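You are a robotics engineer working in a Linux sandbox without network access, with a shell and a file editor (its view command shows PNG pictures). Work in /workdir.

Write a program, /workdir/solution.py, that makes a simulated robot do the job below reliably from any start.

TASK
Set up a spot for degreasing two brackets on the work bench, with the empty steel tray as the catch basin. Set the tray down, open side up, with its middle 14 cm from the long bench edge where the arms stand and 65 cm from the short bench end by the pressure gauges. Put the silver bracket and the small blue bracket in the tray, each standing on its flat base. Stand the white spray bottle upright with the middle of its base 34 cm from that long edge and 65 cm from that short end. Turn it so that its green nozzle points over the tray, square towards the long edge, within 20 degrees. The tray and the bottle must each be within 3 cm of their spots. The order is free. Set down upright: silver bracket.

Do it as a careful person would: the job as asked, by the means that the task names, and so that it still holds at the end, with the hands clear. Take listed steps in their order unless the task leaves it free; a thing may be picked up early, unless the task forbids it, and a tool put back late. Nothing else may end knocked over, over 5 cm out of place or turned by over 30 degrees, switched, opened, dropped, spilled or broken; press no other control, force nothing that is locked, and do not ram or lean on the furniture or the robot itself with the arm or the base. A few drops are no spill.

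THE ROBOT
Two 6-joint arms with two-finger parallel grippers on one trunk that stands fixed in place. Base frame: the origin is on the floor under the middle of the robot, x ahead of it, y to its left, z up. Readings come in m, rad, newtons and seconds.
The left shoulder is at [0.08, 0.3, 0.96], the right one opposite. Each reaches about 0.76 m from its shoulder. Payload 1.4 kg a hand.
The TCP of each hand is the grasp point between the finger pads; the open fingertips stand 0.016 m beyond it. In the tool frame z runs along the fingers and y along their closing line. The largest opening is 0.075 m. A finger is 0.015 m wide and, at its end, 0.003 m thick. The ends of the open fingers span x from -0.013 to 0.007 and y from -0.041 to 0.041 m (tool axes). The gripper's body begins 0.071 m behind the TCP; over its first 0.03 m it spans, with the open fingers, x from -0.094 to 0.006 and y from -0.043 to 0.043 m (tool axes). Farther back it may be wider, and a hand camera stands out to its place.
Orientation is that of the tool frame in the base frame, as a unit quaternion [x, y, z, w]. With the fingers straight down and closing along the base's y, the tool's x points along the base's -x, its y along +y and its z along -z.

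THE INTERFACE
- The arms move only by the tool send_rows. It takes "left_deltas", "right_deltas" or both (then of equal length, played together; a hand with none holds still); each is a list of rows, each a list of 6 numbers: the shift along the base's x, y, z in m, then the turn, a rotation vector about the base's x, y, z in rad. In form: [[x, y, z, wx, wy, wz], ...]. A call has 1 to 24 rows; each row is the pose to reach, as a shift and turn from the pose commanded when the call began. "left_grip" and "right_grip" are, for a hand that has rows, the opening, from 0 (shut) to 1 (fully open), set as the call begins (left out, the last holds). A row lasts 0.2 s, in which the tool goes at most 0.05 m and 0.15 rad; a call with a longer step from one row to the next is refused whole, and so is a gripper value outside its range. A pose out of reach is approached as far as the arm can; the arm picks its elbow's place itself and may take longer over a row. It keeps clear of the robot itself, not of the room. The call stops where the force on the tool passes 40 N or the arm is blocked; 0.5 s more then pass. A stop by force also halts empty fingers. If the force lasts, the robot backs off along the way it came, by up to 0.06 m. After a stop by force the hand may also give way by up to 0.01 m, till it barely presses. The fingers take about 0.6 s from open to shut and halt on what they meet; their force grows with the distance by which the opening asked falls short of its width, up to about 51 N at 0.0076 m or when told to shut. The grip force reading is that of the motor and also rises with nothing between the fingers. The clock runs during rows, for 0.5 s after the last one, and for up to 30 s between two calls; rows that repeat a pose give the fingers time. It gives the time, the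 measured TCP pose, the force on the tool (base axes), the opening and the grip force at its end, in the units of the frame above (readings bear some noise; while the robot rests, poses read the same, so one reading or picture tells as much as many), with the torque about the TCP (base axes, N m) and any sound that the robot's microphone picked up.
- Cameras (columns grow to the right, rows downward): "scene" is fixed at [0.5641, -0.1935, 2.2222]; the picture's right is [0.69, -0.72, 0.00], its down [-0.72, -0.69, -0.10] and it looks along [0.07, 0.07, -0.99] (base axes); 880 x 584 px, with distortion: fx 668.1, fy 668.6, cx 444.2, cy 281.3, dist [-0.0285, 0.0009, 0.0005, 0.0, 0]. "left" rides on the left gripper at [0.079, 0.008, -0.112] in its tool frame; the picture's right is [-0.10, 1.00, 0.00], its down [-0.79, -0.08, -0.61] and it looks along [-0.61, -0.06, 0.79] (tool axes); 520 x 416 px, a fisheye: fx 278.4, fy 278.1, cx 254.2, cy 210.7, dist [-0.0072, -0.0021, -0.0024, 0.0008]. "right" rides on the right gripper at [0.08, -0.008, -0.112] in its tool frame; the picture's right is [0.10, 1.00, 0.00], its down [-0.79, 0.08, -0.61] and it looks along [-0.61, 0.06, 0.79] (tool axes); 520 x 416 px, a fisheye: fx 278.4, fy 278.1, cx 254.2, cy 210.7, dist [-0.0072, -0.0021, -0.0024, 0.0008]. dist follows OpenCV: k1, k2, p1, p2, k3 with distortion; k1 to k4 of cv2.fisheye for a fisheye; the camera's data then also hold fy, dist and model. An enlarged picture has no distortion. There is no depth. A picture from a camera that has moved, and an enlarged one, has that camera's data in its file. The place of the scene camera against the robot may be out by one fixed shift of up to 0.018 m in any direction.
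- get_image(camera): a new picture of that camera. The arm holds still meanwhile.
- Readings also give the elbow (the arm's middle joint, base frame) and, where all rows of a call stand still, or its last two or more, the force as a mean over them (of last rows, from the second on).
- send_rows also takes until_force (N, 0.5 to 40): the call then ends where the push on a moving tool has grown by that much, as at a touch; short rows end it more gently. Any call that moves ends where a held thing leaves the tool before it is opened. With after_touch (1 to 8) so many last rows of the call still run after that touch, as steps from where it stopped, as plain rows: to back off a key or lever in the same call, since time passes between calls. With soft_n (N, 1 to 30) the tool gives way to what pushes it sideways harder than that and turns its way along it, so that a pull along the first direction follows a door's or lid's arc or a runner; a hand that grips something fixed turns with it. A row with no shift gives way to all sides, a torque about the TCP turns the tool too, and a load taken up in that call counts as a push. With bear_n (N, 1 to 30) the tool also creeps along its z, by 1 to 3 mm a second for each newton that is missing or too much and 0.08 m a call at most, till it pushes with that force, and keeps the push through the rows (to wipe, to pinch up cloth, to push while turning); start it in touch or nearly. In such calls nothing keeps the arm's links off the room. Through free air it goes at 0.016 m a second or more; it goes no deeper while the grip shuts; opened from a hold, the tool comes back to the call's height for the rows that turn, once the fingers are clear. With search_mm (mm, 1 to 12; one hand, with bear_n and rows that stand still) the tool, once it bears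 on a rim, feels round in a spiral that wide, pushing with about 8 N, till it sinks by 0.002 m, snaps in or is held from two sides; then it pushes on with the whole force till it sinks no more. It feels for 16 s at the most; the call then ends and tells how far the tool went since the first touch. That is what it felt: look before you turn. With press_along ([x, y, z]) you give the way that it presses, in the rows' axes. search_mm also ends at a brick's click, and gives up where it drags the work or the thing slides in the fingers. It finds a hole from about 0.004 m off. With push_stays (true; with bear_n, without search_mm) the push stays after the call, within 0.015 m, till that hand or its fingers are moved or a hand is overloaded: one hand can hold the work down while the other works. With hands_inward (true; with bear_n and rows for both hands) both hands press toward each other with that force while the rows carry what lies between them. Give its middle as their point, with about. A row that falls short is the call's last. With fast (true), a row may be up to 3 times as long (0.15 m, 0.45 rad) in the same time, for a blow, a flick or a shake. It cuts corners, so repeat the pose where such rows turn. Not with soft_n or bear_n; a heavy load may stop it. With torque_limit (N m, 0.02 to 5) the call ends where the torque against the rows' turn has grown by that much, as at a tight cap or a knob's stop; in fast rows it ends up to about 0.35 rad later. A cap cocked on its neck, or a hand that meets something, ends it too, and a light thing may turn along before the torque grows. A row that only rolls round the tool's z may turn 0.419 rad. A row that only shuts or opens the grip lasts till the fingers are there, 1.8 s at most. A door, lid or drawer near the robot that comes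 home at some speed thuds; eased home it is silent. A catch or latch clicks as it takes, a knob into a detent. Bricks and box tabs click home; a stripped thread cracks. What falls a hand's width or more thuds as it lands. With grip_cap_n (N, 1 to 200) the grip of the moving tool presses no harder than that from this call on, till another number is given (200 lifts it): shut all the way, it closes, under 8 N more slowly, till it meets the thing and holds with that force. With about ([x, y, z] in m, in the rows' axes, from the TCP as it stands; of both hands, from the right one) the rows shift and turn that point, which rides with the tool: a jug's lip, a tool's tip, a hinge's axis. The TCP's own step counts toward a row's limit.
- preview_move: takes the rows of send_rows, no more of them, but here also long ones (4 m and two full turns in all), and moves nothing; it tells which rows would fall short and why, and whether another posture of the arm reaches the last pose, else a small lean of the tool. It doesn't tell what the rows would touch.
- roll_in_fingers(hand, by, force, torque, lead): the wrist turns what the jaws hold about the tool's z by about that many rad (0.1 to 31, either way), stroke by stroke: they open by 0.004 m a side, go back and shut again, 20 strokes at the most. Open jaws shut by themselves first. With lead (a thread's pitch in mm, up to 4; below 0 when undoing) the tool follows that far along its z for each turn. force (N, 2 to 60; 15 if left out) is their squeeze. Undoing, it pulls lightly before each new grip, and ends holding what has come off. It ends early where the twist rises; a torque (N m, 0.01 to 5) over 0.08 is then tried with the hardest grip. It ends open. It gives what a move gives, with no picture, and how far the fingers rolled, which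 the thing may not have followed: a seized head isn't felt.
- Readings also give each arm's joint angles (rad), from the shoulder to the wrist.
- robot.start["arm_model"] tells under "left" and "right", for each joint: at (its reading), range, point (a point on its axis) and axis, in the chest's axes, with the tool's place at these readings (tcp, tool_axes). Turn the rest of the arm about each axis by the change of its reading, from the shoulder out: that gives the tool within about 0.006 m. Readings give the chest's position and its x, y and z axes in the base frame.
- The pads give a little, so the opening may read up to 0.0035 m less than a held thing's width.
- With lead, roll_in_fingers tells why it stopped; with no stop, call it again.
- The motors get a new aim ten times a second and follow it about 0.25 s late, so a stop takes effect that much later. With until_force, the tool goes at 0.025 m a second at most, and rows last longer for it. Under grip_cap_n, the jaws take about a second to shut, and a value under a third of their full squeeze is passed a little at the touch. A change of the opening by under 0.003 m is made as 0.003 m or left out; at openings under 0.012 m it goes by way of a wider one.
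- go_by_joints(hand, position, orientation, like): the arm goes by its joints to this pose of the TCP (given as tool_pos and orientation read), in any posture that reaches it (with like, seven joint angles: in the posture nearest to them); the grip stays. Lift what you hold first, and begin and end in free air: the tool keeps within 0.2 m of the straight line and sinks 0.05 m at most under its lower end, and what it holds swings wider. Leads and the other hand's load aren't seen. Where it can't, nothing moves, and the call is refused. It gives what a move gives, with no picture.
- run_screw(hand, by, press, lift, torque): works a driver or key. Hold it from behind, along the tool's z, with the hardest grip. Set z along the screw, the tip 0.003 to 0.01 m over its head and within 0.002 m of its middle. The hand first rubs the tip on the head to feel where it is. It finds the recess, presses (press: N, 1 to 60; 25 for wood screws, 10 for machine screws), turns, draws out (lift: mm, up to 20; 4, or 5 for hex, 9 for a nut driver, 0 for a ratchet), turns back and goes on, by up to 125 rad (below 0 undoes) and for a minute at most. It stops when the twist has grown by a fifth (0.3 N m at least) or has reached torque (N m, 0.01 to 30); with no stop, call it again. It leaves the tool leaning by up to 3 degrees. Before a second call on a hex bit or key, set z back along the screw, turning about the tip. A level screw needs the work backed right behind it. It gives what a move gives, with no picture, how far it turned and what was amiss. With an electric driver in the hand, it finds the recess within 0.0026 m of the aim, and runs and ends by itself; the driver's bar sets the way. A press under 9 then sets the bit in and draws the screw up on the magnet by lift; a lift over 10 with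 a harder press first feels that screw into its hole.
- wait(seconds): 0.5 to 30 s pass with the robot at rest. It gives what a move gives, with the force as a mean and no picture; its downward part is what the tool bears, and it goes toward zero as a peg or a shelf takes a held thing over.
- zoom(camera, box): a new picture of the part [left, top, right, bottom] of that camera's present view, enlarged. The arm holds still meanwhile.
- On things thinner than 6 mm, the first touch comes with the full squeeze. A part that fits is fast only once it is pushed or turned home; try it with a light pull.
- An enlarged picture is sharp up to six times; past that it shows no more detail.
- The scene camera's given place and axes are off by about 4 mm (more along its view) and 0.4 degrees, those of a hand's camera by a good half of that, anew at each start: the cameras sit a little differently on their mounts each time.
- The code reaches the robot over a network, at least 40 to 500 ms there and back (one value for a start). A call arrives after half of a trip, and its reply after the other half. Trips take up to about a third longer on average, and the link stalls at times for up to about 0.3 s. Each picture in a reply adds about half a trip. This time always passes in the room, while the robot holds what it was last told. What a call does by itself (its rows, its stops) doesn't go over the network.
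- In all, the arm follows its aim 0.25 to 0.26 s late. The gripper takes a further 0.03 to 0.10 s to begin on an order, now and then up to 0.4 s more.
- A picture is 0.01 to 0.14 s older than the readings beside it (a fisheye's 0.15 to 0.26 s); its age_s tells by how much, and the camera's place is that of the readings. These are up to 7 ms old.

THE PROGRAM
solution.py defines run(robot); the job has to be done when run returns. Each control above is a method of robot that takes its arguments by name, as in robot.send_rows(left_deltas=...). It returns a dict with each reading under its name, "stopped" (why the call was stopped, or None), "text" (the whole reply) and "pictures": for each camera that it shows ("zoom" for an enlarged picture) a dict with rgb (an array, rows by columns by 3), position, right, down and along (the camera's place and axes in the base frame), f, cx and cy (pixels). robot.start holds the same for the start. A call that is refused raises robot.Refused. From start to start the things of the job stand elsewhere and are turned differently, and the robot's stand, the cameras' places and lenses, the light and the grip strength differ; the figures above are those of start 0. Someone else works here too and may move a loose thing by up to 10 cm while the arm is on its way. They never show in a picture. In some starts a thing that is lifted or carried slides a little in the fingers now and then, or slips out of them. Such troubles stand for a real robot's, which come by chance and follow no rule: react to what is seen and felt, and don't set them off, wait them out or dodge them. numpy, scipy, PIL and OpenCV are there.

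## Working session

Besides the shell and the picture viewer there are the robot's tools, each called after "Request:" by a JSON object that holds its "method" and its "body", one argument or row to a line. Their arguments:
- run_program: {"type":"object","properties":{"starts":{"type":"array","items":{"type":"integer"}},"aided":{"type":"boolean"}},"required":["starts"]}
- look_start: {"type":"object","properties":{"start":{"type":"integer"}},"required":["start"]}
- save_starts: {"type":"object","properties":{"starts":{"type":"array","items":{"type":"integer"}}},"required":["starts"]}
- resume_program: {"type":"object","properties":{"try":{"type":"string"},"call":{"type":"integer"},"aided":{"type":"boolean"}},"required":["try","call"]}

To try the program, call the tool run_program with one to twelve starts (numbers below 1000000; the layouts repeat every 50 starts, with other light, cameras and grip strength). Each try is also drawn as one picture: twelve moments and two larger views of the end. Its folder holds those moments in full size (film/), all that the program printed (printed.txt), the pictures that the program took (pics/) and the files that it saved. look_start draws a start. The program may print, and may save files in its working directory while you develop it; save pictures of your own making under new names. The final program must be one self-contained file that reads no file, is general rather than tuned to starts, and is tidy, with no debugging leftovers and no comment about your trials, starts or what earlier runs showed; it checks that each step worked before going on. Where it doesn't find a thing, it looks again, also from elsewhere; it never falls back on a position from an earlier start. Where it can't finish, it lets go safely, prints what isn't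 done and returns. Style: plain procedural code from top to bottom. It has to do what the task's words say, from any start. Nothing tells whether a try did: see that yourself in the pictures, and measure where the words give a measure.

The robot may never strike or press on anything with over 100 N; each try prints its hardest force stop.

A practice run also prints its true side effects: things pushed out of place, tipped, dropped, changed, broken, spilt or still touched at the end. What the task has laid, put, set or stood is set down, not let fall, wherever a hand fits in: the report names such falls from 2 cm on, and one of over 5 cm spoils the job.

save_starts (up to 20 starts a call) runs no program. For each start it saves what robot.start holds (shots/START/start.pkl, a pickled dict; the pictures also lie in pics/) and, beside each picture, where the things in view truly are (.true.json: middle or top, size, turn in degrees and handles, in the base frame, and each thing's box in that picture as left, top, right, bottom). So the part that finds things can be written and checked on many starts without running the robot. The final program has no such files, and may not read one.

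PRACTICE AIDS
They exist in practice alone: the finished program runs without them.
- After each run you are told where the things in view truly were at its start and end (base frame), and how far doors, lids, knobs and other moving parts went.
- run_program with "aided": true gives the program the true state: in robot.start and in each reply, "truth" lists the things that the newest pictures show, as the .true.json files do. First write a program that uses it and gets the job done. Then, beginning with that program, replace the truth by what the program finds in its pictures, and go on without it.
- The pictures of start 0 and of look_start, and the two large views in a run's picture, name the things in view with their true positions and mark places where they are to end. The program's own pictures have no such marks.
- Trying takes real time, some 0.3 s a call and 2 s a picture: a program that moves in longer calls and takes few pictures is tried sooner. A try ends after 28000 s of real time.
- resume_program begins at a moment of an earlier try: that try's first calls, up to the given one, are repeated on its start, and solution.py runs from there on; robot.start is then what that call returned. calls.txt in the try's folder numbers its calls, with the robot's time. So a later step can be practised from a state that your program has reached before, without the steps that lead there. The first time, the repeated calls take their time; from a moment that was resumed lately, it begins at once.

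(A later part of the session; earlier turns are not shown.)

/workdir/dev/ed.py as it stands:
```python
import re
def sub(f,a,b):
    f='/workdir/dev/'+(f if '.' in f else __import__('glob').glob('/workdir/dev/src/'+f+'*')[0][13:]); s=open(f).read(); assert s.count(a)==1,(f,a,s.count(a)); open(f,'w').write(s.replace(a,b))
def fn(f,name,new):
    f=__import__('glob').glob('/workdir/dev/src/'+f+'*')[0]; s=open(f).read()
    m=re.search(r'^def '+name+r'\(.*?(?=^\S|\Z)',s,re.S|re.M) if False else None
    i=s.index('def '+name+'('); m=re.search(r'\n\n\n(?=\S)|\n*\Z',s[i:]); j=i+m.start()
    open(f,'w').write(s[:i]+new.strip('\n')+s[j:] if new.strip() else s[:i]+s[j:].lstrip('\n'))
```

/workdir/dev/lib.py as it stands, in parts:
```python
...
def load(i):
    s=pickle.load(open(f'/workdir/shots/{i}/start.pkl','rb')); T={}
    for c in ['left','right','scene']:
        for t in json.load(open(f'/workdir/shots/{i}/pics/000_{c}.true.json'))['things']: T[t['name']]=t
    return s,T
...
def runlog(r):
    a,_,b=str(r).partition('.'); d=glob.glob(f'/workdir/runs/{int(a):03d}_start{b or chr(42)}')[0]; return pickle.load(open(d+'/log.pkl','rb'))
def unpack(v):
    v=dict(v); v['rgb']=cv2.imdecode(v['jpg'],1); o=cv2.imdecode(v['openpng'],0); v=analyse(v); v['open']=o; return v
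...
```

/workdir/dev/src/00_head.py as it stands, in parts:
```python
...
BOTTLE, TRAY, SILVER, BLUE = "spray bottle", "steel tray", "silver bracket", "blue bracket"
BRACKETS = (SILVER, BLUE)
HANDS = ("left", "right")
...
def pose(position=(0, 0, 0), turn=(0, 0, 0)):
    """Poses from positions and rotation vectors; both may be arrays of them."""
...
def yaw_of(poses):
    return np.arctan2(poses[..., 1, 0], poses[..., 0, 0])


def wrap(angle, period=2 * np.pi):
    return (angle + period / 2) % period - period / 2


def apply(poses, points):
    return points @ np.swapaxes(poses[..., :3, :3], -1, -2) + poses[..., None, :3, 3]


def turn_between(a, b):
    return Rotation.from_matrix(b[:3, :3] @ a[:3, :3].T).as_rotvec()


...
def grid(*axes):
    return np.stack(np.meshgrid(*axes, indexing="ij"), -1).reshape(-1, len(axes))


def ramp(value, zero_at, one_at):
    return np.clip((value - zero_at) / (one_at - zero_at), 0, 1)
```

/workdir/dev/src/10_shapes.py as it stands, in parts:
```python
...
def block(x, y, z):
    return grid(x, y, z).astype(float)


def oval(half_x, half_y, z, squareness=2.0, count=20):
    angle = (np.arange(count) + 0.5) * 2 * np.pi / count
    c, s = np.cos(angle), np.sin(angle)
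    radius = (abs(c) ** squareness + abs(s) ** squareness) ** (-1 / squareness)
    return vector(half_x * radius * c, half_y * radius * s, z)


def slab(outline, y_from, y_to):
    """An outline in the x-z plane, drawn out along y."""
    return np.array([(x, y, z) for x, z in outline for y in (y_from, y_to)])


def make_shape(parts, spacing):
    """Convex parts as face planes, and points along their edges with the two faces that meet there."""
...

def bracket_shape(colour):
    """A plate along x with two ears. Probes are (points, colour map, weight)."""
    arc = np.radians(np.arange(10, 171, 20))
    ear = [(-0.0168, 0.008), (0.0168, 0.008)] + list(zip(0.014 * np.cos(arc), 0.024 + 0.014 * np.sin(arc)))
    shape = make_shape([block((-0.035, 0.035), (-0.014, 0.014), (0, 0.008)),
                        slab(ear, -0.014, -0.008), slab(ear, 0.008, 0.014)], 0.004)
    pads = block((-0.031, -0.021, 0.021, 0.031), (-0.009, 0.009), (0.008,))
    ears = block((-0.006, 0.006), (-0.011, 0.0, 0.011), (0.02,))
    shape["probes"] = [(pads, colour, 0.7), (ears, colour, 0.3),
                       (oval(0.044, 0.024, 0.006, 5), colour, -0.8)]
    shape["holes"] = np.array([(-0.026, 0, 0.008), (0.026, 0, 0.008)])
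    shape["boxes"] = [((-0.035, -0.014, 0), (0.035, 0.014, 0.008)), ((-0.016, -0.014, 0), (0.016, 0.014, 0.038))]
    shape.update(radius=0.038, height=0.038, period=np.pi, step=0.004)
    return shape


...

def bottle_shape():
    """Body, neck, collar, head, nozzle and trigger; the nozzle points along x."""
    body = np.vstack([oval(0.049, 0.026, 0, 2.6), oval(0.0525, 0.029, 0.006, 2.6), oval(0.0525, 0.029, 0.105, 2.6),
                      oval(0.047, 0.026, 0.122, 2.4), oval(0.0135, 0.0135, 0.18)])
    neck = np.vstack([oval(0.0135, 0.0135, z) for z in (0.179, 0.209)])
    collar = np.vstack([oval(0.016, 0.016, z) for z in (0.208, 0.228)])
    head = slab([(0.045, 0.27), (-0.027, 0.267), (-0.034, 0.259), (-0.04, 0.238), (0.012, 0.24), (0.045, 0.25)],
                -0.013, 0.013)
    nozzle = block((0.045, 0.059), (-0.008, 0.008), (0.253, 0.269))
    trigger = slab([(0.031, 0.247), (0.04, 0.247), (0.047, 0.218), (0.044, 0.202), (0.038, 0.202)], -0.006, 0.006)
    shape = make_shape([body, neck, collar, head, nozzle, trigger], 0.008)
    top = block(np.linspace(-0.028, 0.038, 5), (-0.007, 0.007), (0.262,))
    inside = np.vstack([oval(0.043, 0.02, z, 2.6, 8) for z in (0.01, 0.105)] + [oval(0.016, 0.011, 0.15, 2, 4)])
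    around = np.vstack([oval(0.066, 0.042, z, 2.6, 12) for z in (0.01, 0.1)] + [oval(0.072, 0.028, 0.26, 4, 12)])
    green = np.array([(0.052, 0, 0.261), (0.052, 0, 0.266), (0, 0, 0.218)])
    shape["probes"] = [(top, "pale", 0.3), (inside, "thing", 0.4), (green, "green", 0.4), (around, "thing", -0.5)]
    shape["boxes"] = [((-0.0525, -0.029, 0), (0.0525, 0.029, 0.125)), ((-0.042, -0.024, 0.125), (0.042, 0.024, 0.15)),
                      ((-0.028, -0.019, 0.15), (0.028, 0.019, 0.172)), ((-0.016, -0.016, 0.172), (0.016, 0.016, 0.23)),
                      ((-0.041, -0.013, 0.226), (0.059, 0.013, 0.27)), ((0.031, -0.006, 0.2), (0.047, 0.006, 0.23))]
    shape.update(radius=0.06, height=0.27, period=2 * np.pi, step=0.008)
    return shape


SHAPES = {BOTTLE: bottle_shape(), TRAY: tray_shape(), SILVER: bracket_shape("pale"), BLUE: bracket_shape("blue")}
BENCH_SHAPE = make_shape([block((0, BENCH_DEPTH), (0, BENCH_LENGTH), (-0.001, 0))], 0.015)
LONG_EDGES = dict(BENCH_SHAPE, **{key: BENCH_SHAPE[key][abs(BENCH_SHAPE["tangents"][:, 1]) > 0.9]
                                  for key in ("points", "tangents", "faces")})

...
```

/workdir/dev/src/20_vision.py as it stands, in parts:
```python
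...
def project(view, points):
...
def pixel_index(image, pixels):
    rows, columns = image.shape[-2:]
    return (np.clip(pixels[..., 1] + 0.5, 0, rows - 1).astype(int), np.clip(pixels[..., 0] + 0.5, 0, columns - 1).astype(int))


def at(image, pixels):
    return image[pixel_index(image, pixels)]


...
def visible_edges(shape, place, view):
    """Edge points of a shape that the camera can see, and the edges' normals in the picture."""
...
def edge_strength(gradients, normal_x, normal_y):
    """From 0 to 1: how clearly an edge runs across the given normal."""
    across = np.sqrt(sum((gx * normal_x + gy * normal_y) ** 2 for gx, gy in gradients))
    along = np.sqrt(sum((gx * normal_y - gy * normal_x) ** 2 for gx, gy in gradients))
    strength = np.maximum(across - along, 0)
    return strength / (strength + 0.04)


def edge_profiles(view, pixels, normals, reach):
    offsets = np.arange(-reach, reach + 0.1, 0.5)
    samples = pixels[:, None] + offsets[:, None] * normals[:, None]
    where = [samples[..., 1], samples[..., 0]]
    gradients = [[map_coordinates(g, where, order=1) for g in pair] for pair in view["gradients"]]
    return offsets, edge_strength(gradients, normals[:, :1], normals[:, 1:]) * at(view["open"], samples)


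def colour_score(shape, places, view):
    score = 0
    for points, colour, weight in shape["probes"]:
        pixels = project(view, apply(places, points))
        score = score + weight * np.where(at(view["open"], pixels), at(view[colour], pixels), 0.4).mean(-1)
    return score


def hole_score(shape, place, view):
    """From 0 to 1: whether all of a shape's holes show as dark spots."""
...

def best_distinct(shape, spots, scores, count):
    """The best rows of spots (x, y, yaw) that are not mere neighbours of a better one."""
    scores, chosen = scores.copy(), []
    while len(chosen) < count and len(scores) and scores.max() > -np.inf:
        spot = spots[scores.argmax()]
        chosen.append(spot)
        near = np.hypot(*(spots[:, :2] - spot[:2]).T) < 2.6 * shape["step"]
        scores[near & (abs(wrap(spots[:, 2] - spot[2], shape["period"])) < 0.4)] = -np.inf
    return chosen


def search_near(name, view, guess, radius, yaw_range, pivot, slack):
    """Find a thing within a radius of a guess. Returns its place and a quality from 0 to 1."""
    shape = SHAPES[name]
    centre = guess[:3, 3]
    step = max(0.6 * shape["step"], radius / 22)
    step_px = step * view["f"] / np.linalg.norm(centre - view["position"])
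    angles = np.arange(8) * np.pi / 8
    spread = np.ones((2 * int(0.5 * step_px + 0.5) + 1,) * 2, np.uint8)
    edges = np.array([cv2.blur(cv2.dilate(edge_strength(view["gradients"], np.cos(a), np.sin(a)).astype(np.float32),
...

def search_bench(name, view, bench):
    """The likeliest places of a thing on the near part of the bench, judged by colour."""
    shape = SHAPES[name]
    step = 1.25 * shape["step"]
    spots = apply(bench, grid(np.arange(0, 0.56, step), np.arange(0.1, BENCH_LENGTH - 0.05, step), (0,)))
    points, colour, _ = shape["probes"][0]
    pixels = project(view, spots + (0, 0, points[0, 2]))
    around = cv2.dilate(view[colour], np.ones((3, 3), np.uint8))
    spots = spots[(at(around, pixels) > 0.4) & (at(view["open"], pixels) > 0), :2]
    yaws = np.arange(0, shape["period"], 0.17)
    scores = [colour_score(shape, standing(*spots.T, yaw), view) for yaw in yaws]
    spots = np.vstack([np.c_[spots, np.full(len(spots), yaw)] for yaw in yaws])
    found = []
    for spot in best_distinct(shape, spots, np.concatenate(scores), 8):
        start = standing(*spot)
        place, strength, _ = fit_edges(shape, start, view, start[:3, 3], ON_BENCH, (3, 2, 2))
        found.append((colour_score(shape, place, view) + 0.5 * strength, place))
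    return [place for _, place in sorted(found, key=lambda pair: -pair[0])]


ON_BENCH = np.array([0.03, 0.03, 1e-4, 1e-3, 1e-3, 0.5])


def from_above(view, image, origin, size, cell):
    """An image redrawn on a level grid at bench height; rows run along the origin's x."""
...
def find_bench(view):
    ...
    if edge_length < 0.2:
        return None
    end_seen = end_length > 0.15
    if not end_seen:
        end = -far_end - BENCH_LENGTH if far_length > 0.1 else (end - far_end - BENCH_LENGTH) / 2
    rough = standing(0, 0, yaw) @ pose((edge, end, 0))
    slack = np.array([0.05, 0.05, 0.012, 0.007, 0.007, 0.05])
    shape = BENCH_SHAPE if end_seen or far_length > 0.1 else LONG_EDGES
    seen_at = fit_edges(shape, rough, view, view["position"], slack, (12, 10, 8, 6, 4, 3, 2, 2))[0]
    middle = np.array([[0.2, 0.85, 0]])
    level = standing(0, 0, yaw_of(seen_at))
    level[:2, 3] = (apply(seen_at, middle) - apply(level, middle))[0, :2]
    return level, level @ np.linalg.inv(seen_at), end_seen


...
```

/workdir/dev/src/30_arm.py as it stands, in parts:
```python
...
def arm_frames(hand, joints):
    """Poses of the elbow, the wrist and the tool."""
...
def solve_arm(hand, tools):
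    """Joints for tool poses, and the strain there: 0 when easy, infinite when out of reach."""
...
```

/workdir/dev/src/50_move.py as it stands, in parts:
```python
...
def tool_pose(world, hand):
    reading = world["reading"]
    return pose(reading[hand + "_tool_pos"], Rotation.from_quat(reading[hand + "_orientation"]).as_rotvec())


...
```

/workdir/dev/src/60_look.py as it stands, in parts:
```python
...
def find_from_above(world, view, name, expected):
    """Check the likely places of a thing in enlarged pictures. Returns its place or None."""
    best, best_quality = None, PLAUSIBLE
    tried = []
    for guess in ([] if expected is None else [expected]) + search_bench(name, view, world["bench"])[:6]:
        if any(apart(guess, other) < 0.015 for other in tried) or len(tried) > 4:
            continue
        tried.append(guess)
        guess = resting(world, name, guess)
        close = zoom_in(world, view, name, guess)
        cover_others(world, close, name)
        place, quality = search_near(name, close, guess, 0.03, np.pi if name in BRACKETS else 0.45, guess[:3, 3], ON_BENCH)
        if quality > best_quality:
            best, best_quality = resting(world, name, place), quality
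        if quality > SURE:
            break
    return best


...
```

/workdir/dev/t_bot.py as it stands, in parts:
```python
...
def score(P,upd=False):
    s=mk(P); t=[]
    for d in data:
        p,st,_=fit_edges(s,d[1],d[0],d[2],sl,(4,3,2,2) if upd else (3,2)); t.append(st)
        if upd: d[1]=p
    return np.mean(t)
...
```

View /workdir/dev/a.jpg

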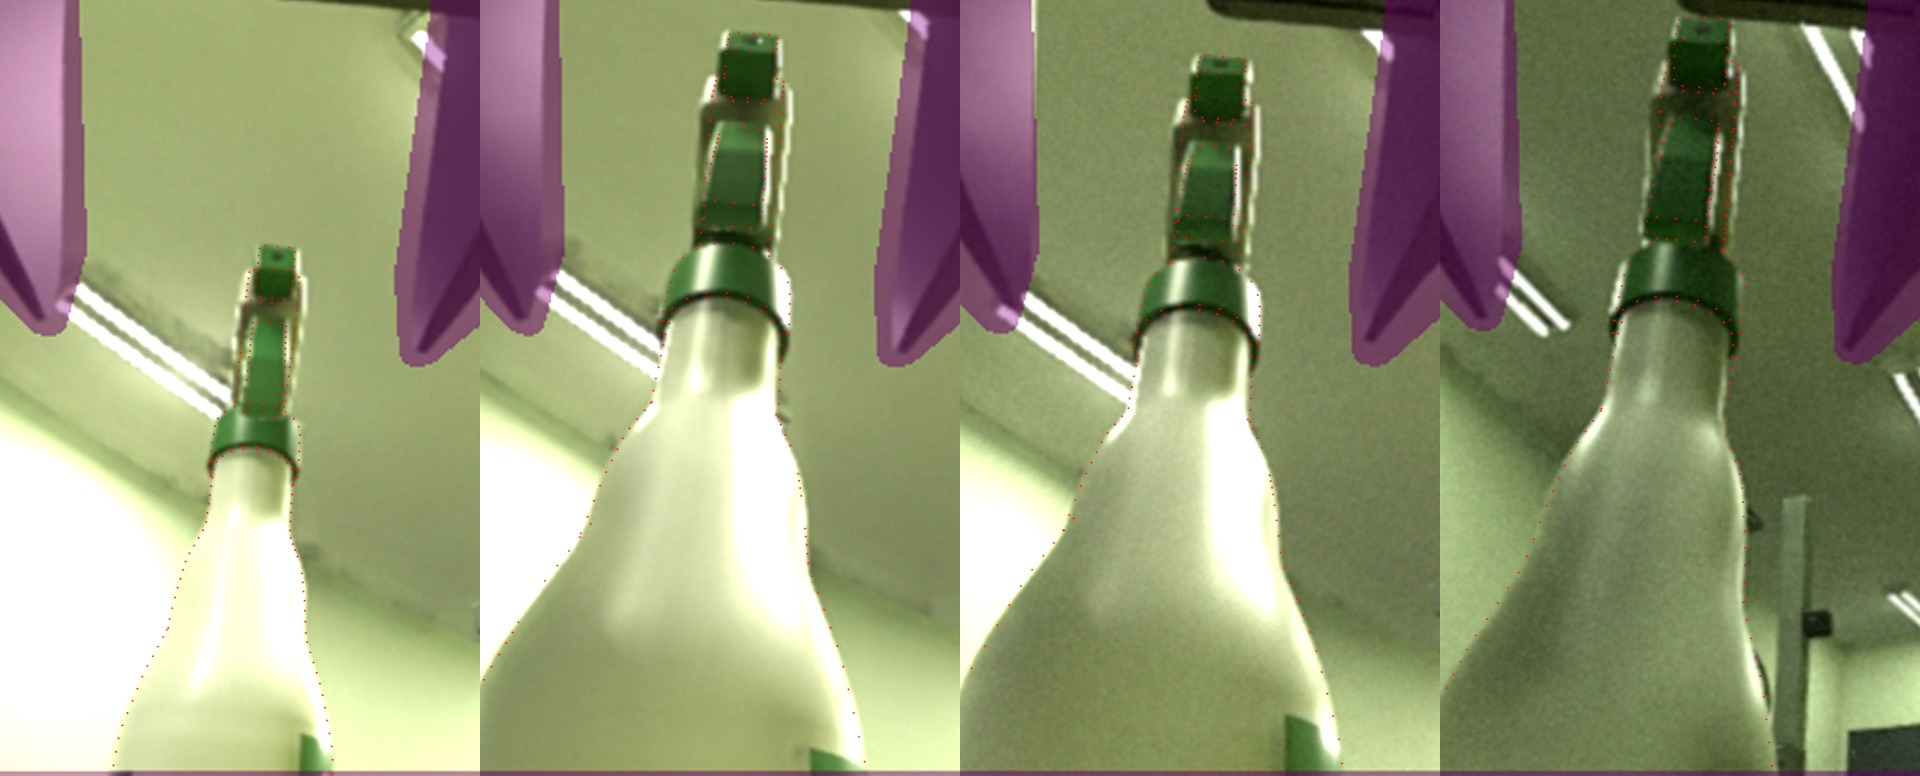

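```bash
cd /workdir/dev; python - <<'E'
from ed import *
fn('10','bottle_shape','''
def bottle_shape(spacing):
    """Body, neck, collar, head, nozzle and trigger; the nozzle points along x."""
    rings = [oval(*size) for size in ((0.049, 0.026, 0, 2.6), (0.0525, 0.029, 0.006, 2.6), (0.0525, 0.029, 0.1, 2.6),
                                      (0.045, 0.026, 0.12, 2.4), (0.035, 0.0215, 0.138, 2.2), (0.022, 0.019, 0.168),
                                      (0.0142, 0.0142, 0.181), (0.0142, 0.0142, 0.209))]
    body = [np.vstack(rings[:5]), np.vstack(rings[4:7]), np.vstack(rings[6:])]
    collar = np.vstack([oval(0.0163, 0.0163, z) for z in (0.208, 0.228)])
    head = slab([(0.045, 0.27), (-0.027, 0.267), (-0.034, 0.259), (-0.04, 0.238), (0.012, 0.24), (0.045, 0.252)],
                -0.012, 0.012)
    nozzle = block((0.045, 0.059), (-0.007, 0.007), (0.254, 0.268))
    trigger = slab([(0.031, 0.247), (0.04, 0.247), (0.046, 0.218), (0.044, 0.204), (0.038, 0.204)], -0.006, 0.006)
    shape = make_shape(body + [collar, head, nozzle, trigger], spacing)
    seam = (abs(shape["tangents"][:, 2]) < 1e-6) & (abs(shape["points"][:, 2] - 0.155) < 0.04)
    shape = only_edges(shape, ~seam)
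    top = block(np.linspace(-0.028, 0.038, 5), (-0.007, 0.007), (0.262,))
    inside = np.vstack([oval(0.043, 0.02, z, 2.6, 8) for z in (0.01, 0.105)] + [oval(0.016, 0.011, 0.15, 2, 4)])
    around = np.vstack([oval(0.066, 0.042, z, 2.6, 12) for z in (0.01, 0.1)] + [oval(0.072, 0.028, 0.26, 4, 12)])
    green = np.array([(0.052, 0, 0.261), (0.052, 0, 0.266), (0, 0, 0.218)])
    shape["probes"] = [(top, "pale", 0.3), (inside, "thing", 0.4), (green, "green", 0.4), (around, "thing", -0.5)]
    shape["boxes"] = [((-0.0525, -0.029, 0), (0.0525, 0.029, 0.125)), ((-0.042, -0.024, 0.125), (0.042, 0.024, 0.15)),
                      ((-0.028, -0.02, 0.15), (0.028, 0.02, 0.172)), ((-0.016, -0.016, 0.172), (0.016, 0.016, 0.23)),
                      ((-0.041, -0.013, 0.226), (0.059, 0.013, 0.27)), ((0.031, -0.006, 0.2), (0.047, 0.006, 0.23))]
    shape.update(radius=0.06, height=0.27, period=2 * np.pi, step=spacing)
    return shape


def bottle_front_shape():
    """The bottle as a hand camera sees it: from the front and from below, against the ceiling."""
    shape = bottle_shape(0.005)
    green = np.vstack([block((0.012,), (-0.009, 0, 0.009), (0.215,)), block((0.043,), (-0.003, 0.003), (0.21, 0.228)),
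                       block((0.055,), (-0.003, 0.003), (0.257,))])
    plain = np.vstack([block((0.012,), (-0.008, 0, 0.008), (0.197,)), block((0.012,), (-0.023, 0.023), (0.215,)),
                       block((0.055,), (-0.014, 0, 0.014), (0.28,)), block((0.055,), (-0.014, 0.014), (0.257,))])
    shape["probes"] = [(green, "green", 1.0), (plain, "green", -1.0)]
    return only_edges(shape, shape["points"][:, 2] > 0.07)
''')
sub('10','''def bracket_shape(colour):''','''def only_edges(shape, keep):
    return dict(shape, **{key: shape[key][keep] for key in ("points", "tangents", "faces")})


def bracket_shape(colour):''')
sub('10','bottle_shape(), TRAY','bottle_shape(0.008), TRAY')
sub('10','''LONG_EDGES = dict(BENCH_SHAPE, **{key: BENCH_SHAPE[key][abs(BENCH_SHAPE["tangents"][:, 1]) > 0.9]
                                  for key in ("points", "tangents", "faces")})''','''LONG_EDGES = only_edges(BENCH_SHAPE, abs(BENCH_SHAPE["tangents"][:, 1]) > 0.9)
HAND_SHAPES = {**SHAPES, BOTTLE: bottle_front_shape()}''')
fn('20','fit_edges','''
def moved(place, pivot, change):
    """A place turned about a pivot and shifted; change is (shift, rotation vector)."""
    return pose(pivot + change[..., :3], change[..., 3:]) @ pose(-pivot) @ place


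def fit_edges(shape, guess, view, pivot, slack, reaches, change=(0, 0, 0, 0, 0, 0)):
    """Move a shape from a guess, starting with a given change, until its edges lie on the picture's.

    slack is how far it may be expected to shift and turn, per axis. Returns the change.
    """
    change = np.array(change, float)
    for reach in reaches:
        places = moved(guess, pivot, change + 1e-3 * np.vstack([np.zeros(6), np.eye(6)]))
        points, normals = visible_edges(shape, places[0], view)
        pixels = project(view, apply(places, points))
        slope = np.einsum("ink,nk->ni", pixels[1:] - pixels[0], normals) / 1e-3
        offsets, strength = edge_profiles(view, pixels[0], normals, reach)
        best = (strength * np.exp(-0.4 * (offsets / reach) ** 2)).argmax(1)
        error, trust = offsets[best], strength[np.arange(len(best)), best] ** 2
        step = np.zeros(6)
        for _ in range(4):
            weight = 0.15 * trust / (1 + ((error - slope @ step) / (0.5 + 0.25 * reach)) ** 2) / (0.5 + 0.1 * reach) ** 2
            step = np.linalg.solve(slope.T @ (weight[:, None] * slope) + np.diag(slack ** -2.0),
                                   slope.T @ (weight * error) - change / slack ** 2)
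        change += step
    return change


def edge_score(shape, place, view):
    """The mean strength of a shape's edges in a picture, and the share of them in view."""
    points, normals = visible_edges(shape, place, view)
    pixels = project(view, apply(place, points))
    shown = at(view["open"], pixels) > 0
    strength = edge_profiles(view, pixels, normals, 1.0)[1].max(1)
    return strength[shown].sum() / max(shown.sum(), 1), shown.mean()
''')
fn('20','best_distinct','''
def best_distinct(shape, spots, scores, count):
    """The best rows of spots (place, then yaw) that are not mere neighbours of a better one."""
    scores, chosen = scores.copy(), []
    while len(chosen) < count and len(scores) and scores.max() > -np.inf:
        spot = spots[scores.argmax()]
        chosen.append(spot)
        near = np.linalg.norm(spots[:, :-1] - spot[:-1], axis=1) < 2.6 * shape["step"]
        scores[near & (abs(wrap(spots[:, -1] - spot[-1], shape["period"])) < 0.4)] = -np.inf
    return chosen
''')
fn('20','search_near','''
def search_near(shape, view, guess, pivot, slack):
    """Find a shape near a guess, within some twice the slack. Returns its place and a quality from 0 to 1."""
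    step = max(0.6 * shape["step"], slack[0] / 8)
    step_px = step * view["f"] / np.linalg.norm(guess[:3, 3] + (0, 0, 0.7 * shape["height"]) - view["position"])
    angles = np.arange(8) * np.pi / 8
    spread = np.ones((2 * int(0.5 * step_px + 0.5) + 1,) * 2, np.uint8)
    edges = np.array([cv2.blur(cv2.dilate(edge_strength(view["gradients"], np.cos(a), np.sin(a)).astype(np.float32),
                                          spread), spread.shape) for a in angles])
    edges[:, view["open"] == 0] = 0.25
    shifts = step * grid(*(np.arange(-count, count + 1) for count in (2.5 * slack[:3] / step).astype(int)))
    shifts = shifts[np.linalg.norm(shifts / slack[:3], axis=1) < 2.6]
    turns = int(min(2 * slack[5], shape["period"] / 2) / 0.11)
    spots, scores = [], []
    for turn in 0.11 * np.arange(-turns, turns + 1):
        changes = np.c_[shifts, np.tile((0, 0, turn), (len(shifts), 1))]
        points, normals = visible_edges(shape, moved(guess, pivot, np.array([0, 0, 0, 0, 0, turn])), view)
        bins = np.round(np.arctan2(normals[:, 1], normals[:, 0]) * 8 / np.pi).astype(int) % 8
        places = moved(guess, pivot, changes)
        pixels = project(view, apply(places, points[::2]))
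        scores.append(edges[(bins[::2],) + pixel_index(edges, pixels)].mean(1) + 0.3 * colour_score(shape, places, view)
                      - 0.004 * ((changes / slack) ** 2).sum(1))
        spots.append(changes[:, [0, 1, 2, 5]])
    best, best_quality = guess, 0.0
    reaches = np.maximum(np.array([2.5, 2, 1.5, 1.2, 1, 0.7, 0.5, 0.3, 0.2]) * step_px, 2).round()
    for x, y, z, turn in best_distinct(shape, np.vstack(spots), np.concatenate(scores), 8 if slack[2] > 0.001 else 4):
        change = fit_edges(shape, guess, view, pivot, slack, reaches, (x, y, z, 0, 0, turn))
        place = moved(guess, pivot, change)
        strength, shown = edge_score(shape, place, view)
        looks = max(colour_score(shape, place, view), hole_score(shape, place, view))
        quality = (0.7 * strength + 0.3 * looks) * ramp(shown, 0.1, 0.4) - 0.004 * ((change / slack) ** 2).sum()
        if quality > best_quality:
            best, best_quality = place, float(quality)
    return best, best_quality
''')
sub('20','''        place, strength, _ = fit_edges(shape, start, view, start[:3, 3], ON_BENCH, (3, 2, 2))
        found.append((colour_score(shape, place, view) + 0.5 * strength, place))''','''        place = moved(start, start[:3, 3], fit_edges(shape, start, view, start[:3, 3], on_bench(0.5), (3, 2, 2)))
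        found.append((colour_score(shape, place, view) + 0.5 * edge_score(shape, place, view)[0], place))''')
sub('20','''ON_BENCH = np.array([0.03, 0.03, 1e-4, 1e-3, 1e-3, 0.5])


''','')
sub('20','''def search_bench(''','''def on_bench(turn):
    """The slack of a thing that stands on the bench and may be turned by about so much."""
    return np.array([0.014, 0.014, 1e-4, 1e-3, 1e-3, turn])


def search_bench(''')
sub('20','''    seen_at = fit_edges(shape, rough, view, view["position"], slack, (12, 10, 8, 6, 4, 3, 2, 2))[0]''','''    seen_at = moved(rough, view["position"], fit_edges(shape, rough, view, view["position"], slack, (12, 10, 8, 6, 4, 3, 2, 2)))''')
sub('60','''search_near(name, close, guess, 0.03, np.pi if name in BRACKETS else 0.45, guess[:3, 3], ON_BENCH)''','''search_near(SHAPES[name], close, guess, guess[:3, 3], on_bench(3.0 if name in BRACKETS else 0.25))''')
E
cat > t_h.py <<'E'
from lib import *
from multiprocessing import Pool
def job(a):
    r,k,f,rd=a
    v=unpack(f['view']); piv=f['args'][2]; t0=time.process_time()
    g=f['true']
    p,q=search_near(HAND_SHAPES[f['name']],v,g,piv,np.array([.018,.018,.012,.055,.055,.07]))
    E=p@np.linalg.inv(g); d=(apply(E,piv[None])[0]-piv)*1000; w=np.degrees(Rotation.from_matrix(E[:3,:3]).as_rotvec())
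    h=min(HANDS,key=lambda h:np.linalg.norm(np.array(rd[h+'_tool_pos'])-piv))
    T=tool_pose({'reading':rd},h)
    return dict(r=r,k=k,name=f['name'],p=p,q=q,d=d,w=w,h=h,T=T,true=g,t=time.process_time()-t0,oldq=f['q'],joints=rd[h+'_joint angles'])
jobs=[]
for r in sys.argv[1:]:
    L=runlog(r)
    for k,f in enumerate(L['fits']):
        if f['kind']=='hand':
            rd=[c[2] for c in L['calls'][:f['n']] if 'left_tool_pos' in c[2]][-1]
            t=f['true']
            if abs(wrap(yaw_of(t)-yaw_of(f['guess'])))>1.6: f['true']=t@pose(turn=(0,0,np.pi))
            jobs.append((r,k,f,rd))
import os
with Pool(os.cpu_count()) as P: res=P.map(job,jobs)
pickle.dump(res,open('/tmp/h.pkl','wb'))
for x in res: print(x['r'],x['k'],x['name'][:3],x['h'][0],f"p{np.degrees(np.arccos(-x['T'][2,2])):.0f} q{x['q']:.2f}({x['oldq']:.2f})",x['d'].round().astype(int),x['w'].round(1),f"{x['t']:.1f}s")
E
nproc; OMP_NUM_THREADS=1 python t_h.py 6 7.0 7.1 7.5 7.20
```

```text
2
6 4 spr r p100 q0.73(0.49) [ 0 -1 10] [1.2 0.8 1.2] 2.2s
6 5 spr r p101 q0.75(0.54) [-4 -2  7] [ 2.   1.3 -0.8] 1.4s
6 6 spr r p101 q0.75(0.55) [-5 -3  6] [ 2.2  1.8 -1.5] 1.3s
6 13 ste l p35 q0.65(0.63) [-1  1  2] [-1.9 -2.9  0.9] 0.8s
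6 14 ste l p38 q0.63(0.63) [-2 -2  5] [-1.7 -3.   2. ] 0.6s
6 21 blu l p52 q0.85(0.87) [  0 -11   5] [-3.1 -2.5  1.7] 1.7s
6 22 blu l p55 q0.80(0.79) [ 0 -8  7] [-3.1 -2.7  2.4] 1.3s
6 23 ste l p55 q0.57(0.54) [ 1 -5  9] [-6.1 -1.9 -0.8] 0.9s
6 31 sil l p51 q0.71(0.75) [  1 -10   5] [-2.4 -2.5  2.3] 2.1s
6 32 sil l p54 q0.77(0.71) [-2 -7  6] [-2.3 -3.7  2.6] 1.3s
6 33 ste l p56 q0.45(0.35) [ -9 -10  14] [-4.5  0.   3.1] 0.8s
7.0 4 spr r p100 q0.76(0.38) [-14   2  26] [ 2.9 -1.9  2.4] 2.1s
7.0 9 spr r p94 q0.74(0.33) [-12   4  27] [ 3.1 -1.6  2.3] 1.0s
7.0 14 spr r p106 q0.74(0.46) [-17   1  26] [ 2.9 -1.9  2.1] 1.0s
7.0 15 spr r p111 q0.75(0.53) [-19   0  26] [ 2.9 -1.6  1.1] 1.2s
7.0 16 spr r p112 q0.74(0.60) [-18  -2  26] [ 2.9 -1.5  1.5] 1.5s
7.0 21 spr r p88 q0.74(0.32) [-11   7  27] [ 3.  -0.9  1.6] 1.5s
7.0 26 spr r p94 q0.67(0.37) [-15   3  24] [ 2.3 -1.4  1.6] 1.3s
7.0 31 spr r p94 q0.75(0.45) [-12   4  26] [ 4.1 -1.   1.2] 1.7s
7.0 36 spr r p106 q0.74(0.48) [-18   1  29] [3.2 0.1 0.1] 1.3s
7.0 37 spr r p108 q0.74(0.56) [-14  -4  25] [ 3.  -1.   2.1] 1.1s
7.0 42 spr r p100 q0.69(0.43) [-17  -1  25] [ 1.  -1.4  3. ] 1.0s
7.0 47 spr r p100 q0.76(0.45) [-12   3  27] [ 4.  -1.2  1.5] 1.5s
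7.0 52 spr r p106 q0.67(0.36) [-21  -1  21] [ 2.5 -1.7  1.2] 1.3s
7.0 57 spr r p100 q0.74(0.37) [-15   3  26] [ 3.4 -1.7  1.9] 1.3s
7.0 62 spr r p94 q0.73(0.34) [-14   3  26] [ 3.1 -0.9  1. ] 1.2s
7.1 4 spr r p100 q0.77(0.35) [ 25   5 -11] [ 0.9  4.6 -0.2] 1.2s
7.1 9 spr r p94 q0.78(0.35) [ 21   5 -13] [ 1.   4.4 -0.7] 1.2s
7.1 15 spr r p106 q0.77(0.40) [ 23   3 -11] [ 0.8  4.8 -0.6] 1.0s
7.1 20 spr r p88 q0.80(0.35) [ 20   4 -13] [ 1.   4.3 -0.8] 0.9s
7.1 25 spr r p94 q0.80(0.38) [ 22   1 -14] [-0.1  4.  -0.5] 1.3s
7.1 30 spr r p94 q0.77(0.40) [27  3 -9] [-0.1  4.4  2.1] 1.3s
7.1 35 spr r p100 q0.81(0.43) [ 23   3 -13] [ 0.2  4.  -0.7] 1.1s
7.1 40 spr r p100 q0.76(0.38) [28  3 -8] [0.3 4.5 2. ] 1.8s
7.1 45 spr r p106 q0.81(0.39) [ 22   2 -13] [ 0.2  4.7 -0.4] 1.5s
7.1 50 spr r p100 q0.78(0.35) [ 24   4 -11] [ 1.   4.5 -0.1] 0.9s
7.1 55 spr r p94 q0.78(0.36) [ 22   4 -13] [ 0.9  4.3 -0.6] 1.1s
7.1 60 spr r p106 q0.78(0.40) [ 24   4 -11] [ 1.   4.9 -0.6] 0.8s
7.5 4 spr r p106 q0.77(0.55) [-3  0 -2] [-0.3  0.4  1.6] 0.9s
7.5 5 spr r p106 q0.78(0.56) [-3 -3 -3] [-0.5  0.6  0.9] 0.9s
7.5 6 spr r p106 q0.74(0.59) [-3 -5 -1] [-0.4  0.6  1.2] 1.1s
7.5 11 sil r p57 q0.62(0.64) [ 2  3 -4] [ 3.1  0.7 -1. ] 1.7s
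7.5 12 sil r p57 q0.58(0.58) [ 3 -2 -2] [ 2.6  1.1 -0.8] 2.3s
7.5 17 ste l p49 q0.64(0.65) [  3   2 -16] [-4.8  2.2  0.9] 0.9s
7.5 18 ste l p47 q0.64(0.66) [  2   0 -14] [-4.3  2.1  2.2] 0.7s
7.5 23 ste r p34 q0.68(0.69) [-5  0 -2] [ 2.5 -0.  -0.2] 0.8s
7.5 24 ste r p35 q0.66(0.65) [-3 -6  0] [2.9 0.3 0.4] 0.7s
7.5 29 sil r p34 q0.81(0.79) [0 0 1] [ 1.6 -1.   0. ] 1.9s
7.5 30 sil r p36 q0.84(0.84) [-1 -2  1] [ 1.8 -1.4  0.1] 1.4s
7.5 31 ste r p39 q0.64(0.64) [-4 -5 -1] [ 2.9 -0.2  0.3] 0.9s
7.5 36 blu l p60 q0.79(0.59) [ 12   4 -21] [-3.4  0.6 -0.4] 1.5s
7.5 41 blu l p61 q0.69(0.56) [  8   4 -15] [-0.7 -0.  -9.2] 1.5s
7.5 42 blu l p62 q0.63(0.52) [  9  -3 -14] [-2.1  4.6  1.9] 1.5s
7.5 47 blu l p58 q0.76(0.63) [ 10  12 -19] [-3.7 -0.2 -1.8] 1.2s
7.5 48 blu l p59 q0.74(0.74) [ 12   9 -16] [-3.1  1.4  0.5] 1.4s
7.5 53 blu l p58 q0.63(0.55) [ -7  14 -15] [-2.6 -1.7 -8.4] 2.1s
7.5 54 blu l p61 q0.58(0.48) [ 11   4 -17] [-2.7  2.6  1.9] 1.2s
7.5 59 blu l p57 q0.71(0.56) [ 10  21 -23] [-4.9 -1.1 -6.9] 1.1s
7.5 60 blu l p57 q0.62(0.60) [ 14   6 -17] [-3.2  2.3  1.5] 1.1s
7.5 65 blu l p52 q0.71(0.51) [  8   3 -18] [-2.2  2.2  1.4] 1.3s
7.5 66 blu l p53 q0.77(0.63) [  5   0 -17] [-3.1  2.9  2.3] 1.1s
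7.5 71 blu l p51 q0.72(0.63) [ 10   4 -18] [-2.6  2.2  1.5] 1.6s
7.5 72 blu l p52 q0.66(0.68) [  7   7 -15] [-2.7  2.9  0.8] 1.6s
7.20 4 spr r p94 q0.77(0.52) [-1  8  8] [ 1.  -1.   1.8] 1.5s
7.20 5 spr r p96 q0.80(0.54) [-6  4 10] [0.6 0.1 0.2] 1.2s
7.20 6 spr r p94 q0.78(0.48) [-6  4 11] [ 1.1  0.2 -0.1] 1.1s
7.20 11 spr r p100 q0.79(0.50) [-7  5 12] [ 0.9  0.1 -0.1] 1.2s
7.20 12 spr r p102 q0.80(0.55) [-8  4 11] [0.6 0.  0.2] 1.0s
7.20 13 spr r p101 q0.81(0.57) [-9  3 10] [ 1.4 -0.2 -0.2] 1.3s
7.20 18 blu r p45 q0.87(0.89) [ 5 10  6] [ 2.6 -2.1 -1.7] 1.3s
7.20 19 blu r p48 q0.86(0.87) [7 6 7] [ 3.2 -2.3 -1.9] 1.3s
7.20 24 ste r p57 q0.68(0.64) [-1  5  9] [ 5.3 -2.5 -0.5] 0.9s
7.20 29 ste r p57 q0.67(0.64) [-1  4  9] [ 5.4 -2.3 -0.3] 0.8s
7.20 30 ste r p53 q0.60(0.57) [ 6  3 16] [ 4.1 -0.5 -0.2] 0.7s
7.20 35 ste r p54 q0.68(0.66) [0 7 8] [ 4.8 -2.4 -1.6] 0.9s
7.20 36 ste r p60 q0.61(0.45) [ 1  6 13] [3.8 0.6 0.6] 0.5s
7.20 41 ste r p57 q0.68(0.64) [2 7 9] [ 4.8 -2.4 -1.7] 0.7s
7.20 42 ste r p63 q0.61(0.60) [ 4  3 11] [ 4.6  0.5 -0.8] 0.6s
7.20 47 ste l p44 q0.63(0.57) [ 0  1 -6] [-0.9 -1.2 -2.1] 0.9s
7.20 52 ste l p49 q0.61(0.56) [ 3  2 -5] [-1.2 -1.8 -3.2] 0.8s
7.20 53 ste l p45 q0.59(0.59) [-3  0 -1] [-0.4 -0.4 -1.3] 0.8s
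7.20 58 ste r p54 q0.68(0.63) [-2  8  8] [ 4.7 -2.4 -1.8] 0.7s
7.20 63 ste r p50 q0.66(0.66) [-1  8  8] [ 4.5 -2.5 -1.9] 1.2s
7.20 64 ste r p57 q0.65(0.64) [ 2  1 12] [ 4.5 -2.  -0.2] 1.0s
7.20 69 ste r p57 q0.68(0.65) [0 3 9] [ 5.  -2.3 -0.3] 1.1s
7.20 70 ste r p63 q0.55(0.27) [ 7  6 11] [5.  0.4 1.4] 0.9s
```

```bash
cd /workdir/dev; cat > t_q.py <<'E'
from lib import *
res=pickle.load(open('/tmp/h.pkl','rb'))
def jac(h,T):
    q=solve_arm(h,T)[0]; F=arm_frames(h,q+1e-4*np.vstack([np.zeros(6),np.eye(6)]))[2]
    return np.array([np.r_[(F[i]-F[0])[:3,3],turn_between(F[0],F[i])] for i in range(1,7)]).T/1e-4
import itertools
key=lambda x:(x['r'],x['h'])
for k,g in itertools.groupby(sorted(res,key=key),key):
    g=[x for x in g if x['q']>.58]; print(k)
    A=[];b=[];W=np.array([1/.003]*3+[1/.015]*3)
    for x in g:
        J=jac(x['h'],x['T']); e=np.r_[x['d']/1000,np.radians(x['w'])]; A.append(J*W[:,None]); b.append(e*W); x['J']=J; x['e']=e
    A=np.vstack(A+[np.eye(6)/.04]); b=np.concatenate(b+[np.zeros(6)]); dq=np.linalg.lstsq(A,b,rcond=None)[0]
    print('  dq',np.degrees(dq).round(1))
    for n,gg in itertools.groupby(g,lambda x:(x['name'],round(x['true'][0,3],2),round(x['true'][1,3],2))):
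        gg=list(gg); e=np.mean([x['e'] for x in gg],0); r=np.mean([x['e']-x['J']@dq for x in gg],0)
        print('   ',n[0][:3],len(gg),(e[:3]*1000).round().astype(int),np.degrees(e[3:]).round(1),' res',(r[:3]*1000).round().astype(int),np.degrees(r[3:]).round(1),' own dq',np.degrees(np.linalg.solve(gg[0]['J'].T@(W[:,None]**2*gg[0]['J'])+np.eye(6)/.04**2,gg[0]['J'].T@(W**2*e))).round(1))
E
python t_q.py
```

```text
('6', 'left')
  dq [-0.6 -1.2  1.  -1.9  0.6 -3. ]
    ste 2 [-1 -1  4] [-1.8 -2.9  1.5]  res [-5  4 -3] [-0.7 -0.9 -0.7]  own dq [ 0.5 -1.5  1.6 -1.9 -1.1 -1.7]
    blu 2 [ 0 -9  6] [-3.1 -2.6  2.1]  res [-1 -5  1] [ 0.3 -0.4  0.4]  own dq [-1.2 -0.6  0.1 -1.3  1.  -3.3]
    sil 2 [ 0 -8  5] [-2.4 -3.1  2.4]  res [-2 -3  1] [ 0.5 -0.2  0.8]  own dq [-1.3 -0.8  0.3 -0.9  1.3 -3.6]
('6', 'right')
  dq [ 0.2 -1.4  0.   0.7 -0.9  2.1]
    spr 3 [-3 -2  8] [ 1.8  1.3 -0.4]  res [0 0 0] [-0.1  0.2 -0. ]  own dq [-0.  -1.4 -0.   0.6 -0.6  2.1]
('7.0', 'right')
  dq [ 1.1 -3.6  0.7 -0.6  0.4  1.5]
    spr 15 [-15   1  26] [ 3.  -1.3  1.6]  res [0 0 1] [-0.3  0.3 -0.1]  own dq [ 1.1 -3.7  0.4 -0.2  0.3  1.5]
('7.1', 'right')
  dq [-0.2  5.6 -4.4  2.  -0.5  1.8]
    spr 12 [ 24   3 -12] [ 0.6  4.4 -0.1]  res [1 0 0] [0.1 0.  0.4]  own dq [-0.2  5.1 -3.7  1.6 -0.6  1.6]
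('7.20', 'left')
  dq [ 0.6 -0.7  2.2 -2.5 -2.3  1.4]
    ste 3 [ 0  1 -4] [-0.8 -1.1 -2.2]  res [-1  0 -1] [-0.1 -0.5 -0.2]  own dq [ 0.5 -0.3  1.3 -1.6 -1.9  1.3]
('7.20', 'right')
  dq [ 0.  -1.   0.5 -1.9  0.6  2.7]
    spr 3 [-4  5 10] [ 0.9 -0.2  0.6]  res [1 3 4] [-0.5 -0.  -0.2]  own dq [ 0.7 -1.3 -0.8  0.3 -0.1  1.8]
    spr 3 [-8  4 11] [ 1.  -0.  -0.1]  res [-3  0  3] [-0.8  0.8 -1.1]  own dq [ 0.2 -2.7  0.1  1.  -0.1  1.7]
    blu 2 [6 8 6] [ 2.9 -2.2 -1.8]  res [ 3  1 -3] [-0.8 -0.7 -0.3]  own dq [ 0.2  0.  -0.4 -1.9 -0.4  2.2]
    ste 3 [ 1  4 11] [ 4.9 -1.8 -0.3]  res [-1 -3  0] [ 0.7 -0.4  0.8]  own dq [-0.2 -1.3  0.6 -1.8  1.1  2.2]
    ste 8 [ 1  5 10] [ 4.6 -1.6 -1. ]  res [-2 -1 -1] [ 0.5 -0.   0.1]  own dq [-0.  -1.   0.3 -1.4  0.9  2.8]
('7.5', 'left')
  dq [ 1.8  2.1 -0.5 -0.8 -3.8 -1.5]
    ste 2 [  3   1 -15] [-4.6  2.2  1.6]  res [ 0 -6  0] [-0.8  1.6  1.6]  own dq [ 0.9  2.1 -0.8  0.5 -2.  -3.3]
    blu 3 [ 10   2 -17] [-2.1  1.7 -2.6]  res [ 4 -5 -1] [ 0.8 -0.  -1.8]  own dq [ 1.4  2.6 -1.1 -0.7 -3.9 -0.1]
    blu 10 [  8   8 -18] [-3.1  1.3 -0.7]  res [0 3 0] [-0.1 -0.4 -0.3]  own dq [ 1.9  1.3  0.6 -1.2 -3.5 -1.1]
('7.5', 'right')
  dq [-0.9 -0.4  0.7 -0.4  2.2  0.9]
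    spr 3 [-3 -2 -2] [-0.4  0.5  1.2]  res [ 1  1 -1] [-0.3  0.2 -0.2]  own dq [-0.6 -0.3  0.5  0.2  1.5  0.4]
    sil 2 [ 3  0 -3] [ 2.8  0.9 -0.9]  res [-1  2  0] [ 1.1 -0.4 -1. ]  own dq [-0.6 -0.   0.3 -0.5  1.4  2.1]
    ste 2 [-4 -3 -1] [2.7 0.1 0.1]  res [-4 -2  0] [ 0.4 -0.2  0.5]  own dq [-1.  -0.9  1.1 -0.2  2.4  0.5]
    sil 2 [ 0 -1  1] [ 1.7 -1.2  0.1]  res [1 0 0] [-0.6 -0.6  0.5]  own dq [-0.7 -0.2  0.3 -0.4  1.8  0.3]
    ste 1 [-4 -5 -1] [ 2.9 -0.2  0.3]  res [-3 -3 -1] [ 0.6 -0.1  0.5]  own dq [-1.2 -0.6  1.  -0.1  2.7  0.5]
```

```bash
cd /workdir/dev; cat > t_lag.py <<'E'
from lib import *
L=runlog(sys.argv[1]); aim={}; last={}
lo,hi=(int(sys.argv[2]),int(sys.argv[3])) if len(sys.argv)>2 else (0,0)
lags=[]
for i,(k,kw,r) in enumerate(L['calls']):
    if k!='send_rows': continue
    h='left' if 'left_deltas' in kw else 'right'; d=np.array(kw[h+'_deltas'])[-1]; P=tool_pose({'reading':r},h)
    if h not in aim: aim[h]=P.copy()
    else:
        aim[h][:3,3]+=d[:3]; aim[h][:3,:3]=Rotation.from_rotvec(d[3:]).as_matrix()@aim[h][:3,:3]
    oor=[r[a] for a in r if 'reach' in a]
    if oor or r['stopped']: mark=i
    if lo<=i+1<=hi or (not hi and (oor or r['stopped'] or i-globals().get('mark',-9)<4)):
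        print(i+1,h[0],'lag',((aim[h]-P)[:3,3]*1000).round(),np.degrees(turn_between(P,aim[h])).round(1),r[h+'_contact_force'],r[h+'_gripper_width'],np.array(r[h+'_joint angles'])[[0,1,3,4,5,6]],oor and oor[0][-32:],r['stopped'] and r['stopped'][30:55])
    if r['stopped']: aim[h]=P.copy()
E
python t_lag.py 7.20 | cut -c1-190 | head -60
```

```text
24 r lag [-2. -5. 83.] [  0.7 -15.5  -0.5] [-0.7, -1.2, -0.2] 0.0325 [ 0.101 -0.162  2.279 -0.59   1.101  0.003] []  the arm was blocked; the
26 r lag [-0.  0. -0.] [0. 0. 0.] [-0.2, -0.6, -0.5] 0.075 [ 0.101 -0.162  2.279 -0.59   1.101  0.003] [] None
27 r lag [-3. -0. -7.] [0.3 1.4 0.2] [3.6, 1.5, 1.7] 0.075 [-0.035 -0.417  2.463 -0.545  0.965  0.009] [] None
51 r lag [-16.  -3.  97.] [  1.2 -15.9  -0.3] [-1.1, -0.9, -0.9] 0.0326 [ 0.035  0.389  1.765 -0.752  1.644 -0.002] []  the arm was blocked; the
53 r lag [-0.  1.  0.] [-0.  -0.2  0.2] [-0.7, -0.3, -0.6] 0.0745 [ 0.033  0.389  1.763 -0.752  1.644 -0.002] [] None
54 r lag [-3.  1.  1.] [-0.1 -0.4 -0.1] [7.9, -0.1, -0.8] 0.0745 [ 0.044  0.169  2.103 -0.866  1.649  0.   ] [] None
88 r lag [ -8.   3. -20.] [1.7 3.7 0.4] [0.5, -0.8, 0.2] 0.0456 [-0.461  0.347  1.826  0.112  1.178 -0.279] e; short by 0.0 m and 0.052 rad) None
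89 r lag [-3.  0. -4.] [1.5 3.5 0.7] [4.1, -1.7, 1.1] 0.0456 [-0.522  0.134  1.909  0.262  1.14  -0.319] [] None
90 r lag [-2. -1. -3.] [ 3.1  2.  -0.8] [0.8, -1.7, 1.1] 0.0456 [-0.562 -0.639  1.915  1.082  1.548 -0.023] [] None
114 r lag [ 26.  -3. -34.] [ 0.4  4.7 -0.4] [-3.3, -1.0, 0.2] 0.0355 [0.679 1.159 0.394 0.792 2.056 0.534] d; short by 0.011 m and 0.0 rad) None
115 r lag [ 49.   1. -45.] [ 0.7  4.4 -0.4] [-5.6, -3.2, -1.1] 0.0355 [0.672 1.168 0.398 0.785 2.056 0.532] d; short by 0.012 m and 0.0 rad) None
116 r lag [ 69.   6. -42.] [ 1.8  3.1 -0.4] [-1.2, -1.2, 0.3] 0.0355 [0.668 1.258 0.264 0.848 2.053 0.529] d; short by 0.008 m and 0.0 rad) None
118 r lag [28.  6. 15.] [ 1.9  2.9 -0.4] [-0.1, -1.4, -2.9] 0.0355 [0.668 1.278 0.22  0.876 2.053 0.529] d; short by 0.008 m and 0.0 rad) None
119 r lag [20.  4.  8.] [ 2.   3.6 -0.9] [10.2, 1.1, 7.3] 0.0355 [0.115 0.412 0.981 0.951 1.829 0.29 ] [] None
120 r lag [22.  7.  3.] [ 3.2  3.3 -1. ] [2.4, 1.7, 1.6] 0.0355 [-0.581 -0.63   1.894  1.086  1.55  -0.019] [] None
```

```bash
cd /workdir/dev; cat > t_f.py <<'E'
from lib import *
for run_ in sys.argv[1:]:
    L=runlog(run_); aim={}; pq={}; out={h:[] for h in HANDS}; dead=set()
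    for i,(k,kw,r) in enumerate(L['calls']):
        if k!='send_rows': continue
        h='left' if 'left_deltas' in kw else 'right'; D=np.array(kw[h+'_deltas']); P=tool_pose({'reading':r},h)
        if h not in aim: aim[h]=tool_pose({'reading':pickle.load(open(f"/workdir/shots/{(run_+'.3').split('.')[1]}/start.pkl",'rb'))},h); pq[h]=solve_arm(h,aim[h])[0]
        A=pose(aim[h][:3,3]+D[:,:3],D[:,3:])@pose(turn=Rotation.from_matrix(aim[h][:3,:3]).as_rotvec()); qs=solve_arm(h,np.array([aim[h],*A]))[0]; aim[h]=A[-1]
        q=solve_arm(h,P)[0]
        if any('reach' in a for a in r): dead.add(h)
        if r['stopped']: aim[h]=P.copy()
        elif h not in dead and r[h+'_gripper_force']<20:
            mono=(abs(np.sign(np.diff(qs,axis=0)).sum(0))==len(qs)-1)&(abs(q-pq[h])>.01)
            out[h].append(np.where(mono,np.sign(qs[-1]-qs[0]),0).tolist()+(qs[-1]-q).tolist())
        pq[h]=q
    for h in HANDS:
        o=np.array(out[h])
        if len(o)<4: continue
        print(run_,h[0],' | '.join(' '.join(f"{np.median(o[o[:,j]==s,6+j])*1000:4.0f}±{np.std(o[o[:,j]==s,6+j])*1000:2.0f}" if (o[:,j]==s).any() else '   -   ' for s in (1,-1)) for j in range(6)))
E
python t_f.py 6 7.0 7.1 7.5 7.20
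```

```text
6 l    5± 6    2± 6 |    8± 7   -9±11 |   13± 7  -10± 4 |    3± 9   -7±13 |    1± 6   -8± 6 |    0± 6   -5± 6
6 r    6± 3    4± 0 |    7± 1   -5± 5 |    9± 2  -10± 1 |    7± 3  -12± 2 |   -1± 0  -10± 5 |    8± 2   -6± 2
7.0 r    5± 3   -3± 6 |   10± 4   -4± 4 |   10± 4   -5± 5 |    5± 6   -9± 6 |    5± 4   -3± 6 |   -5± 6   -1± 5
7.1 r    3± 3   -4± 4 |    3± 3   -3± 4 |    6± 3  -11± 5 |   10± 4   -6± 7 |    5± 4    0± 4 |    2± 3   -7± 3
7.5 l    6± 9   -2± 3 |    2±19  -19± 7 |   16±12   17±36 |   -7±26  -32±11 |    5± 8  -11± 6 |    9± 6    2± 4
7.5 r    6± 3   -5±11 |   25±11   -2± 7 |   13±13  -20±13 |    9± 6   -3± 7 |   14± 7   -5± 9 |    4± 7   -5± 4
7.20 l    2± 6    0± 1 |   17± 1   -7± 5 |   12± 2  -10± 2 |    1± 4  -10± 5 |   -2± 2  -12± 5 |   10± 1   -1± 1
7.20 r    7± 3   -5± 3 |   11± 9   -8± 4 |   11± 2   -4± 5 |   12± 8  -12± 4 |    7± 6  -10± 5 |    3± 4   -2± 8
```

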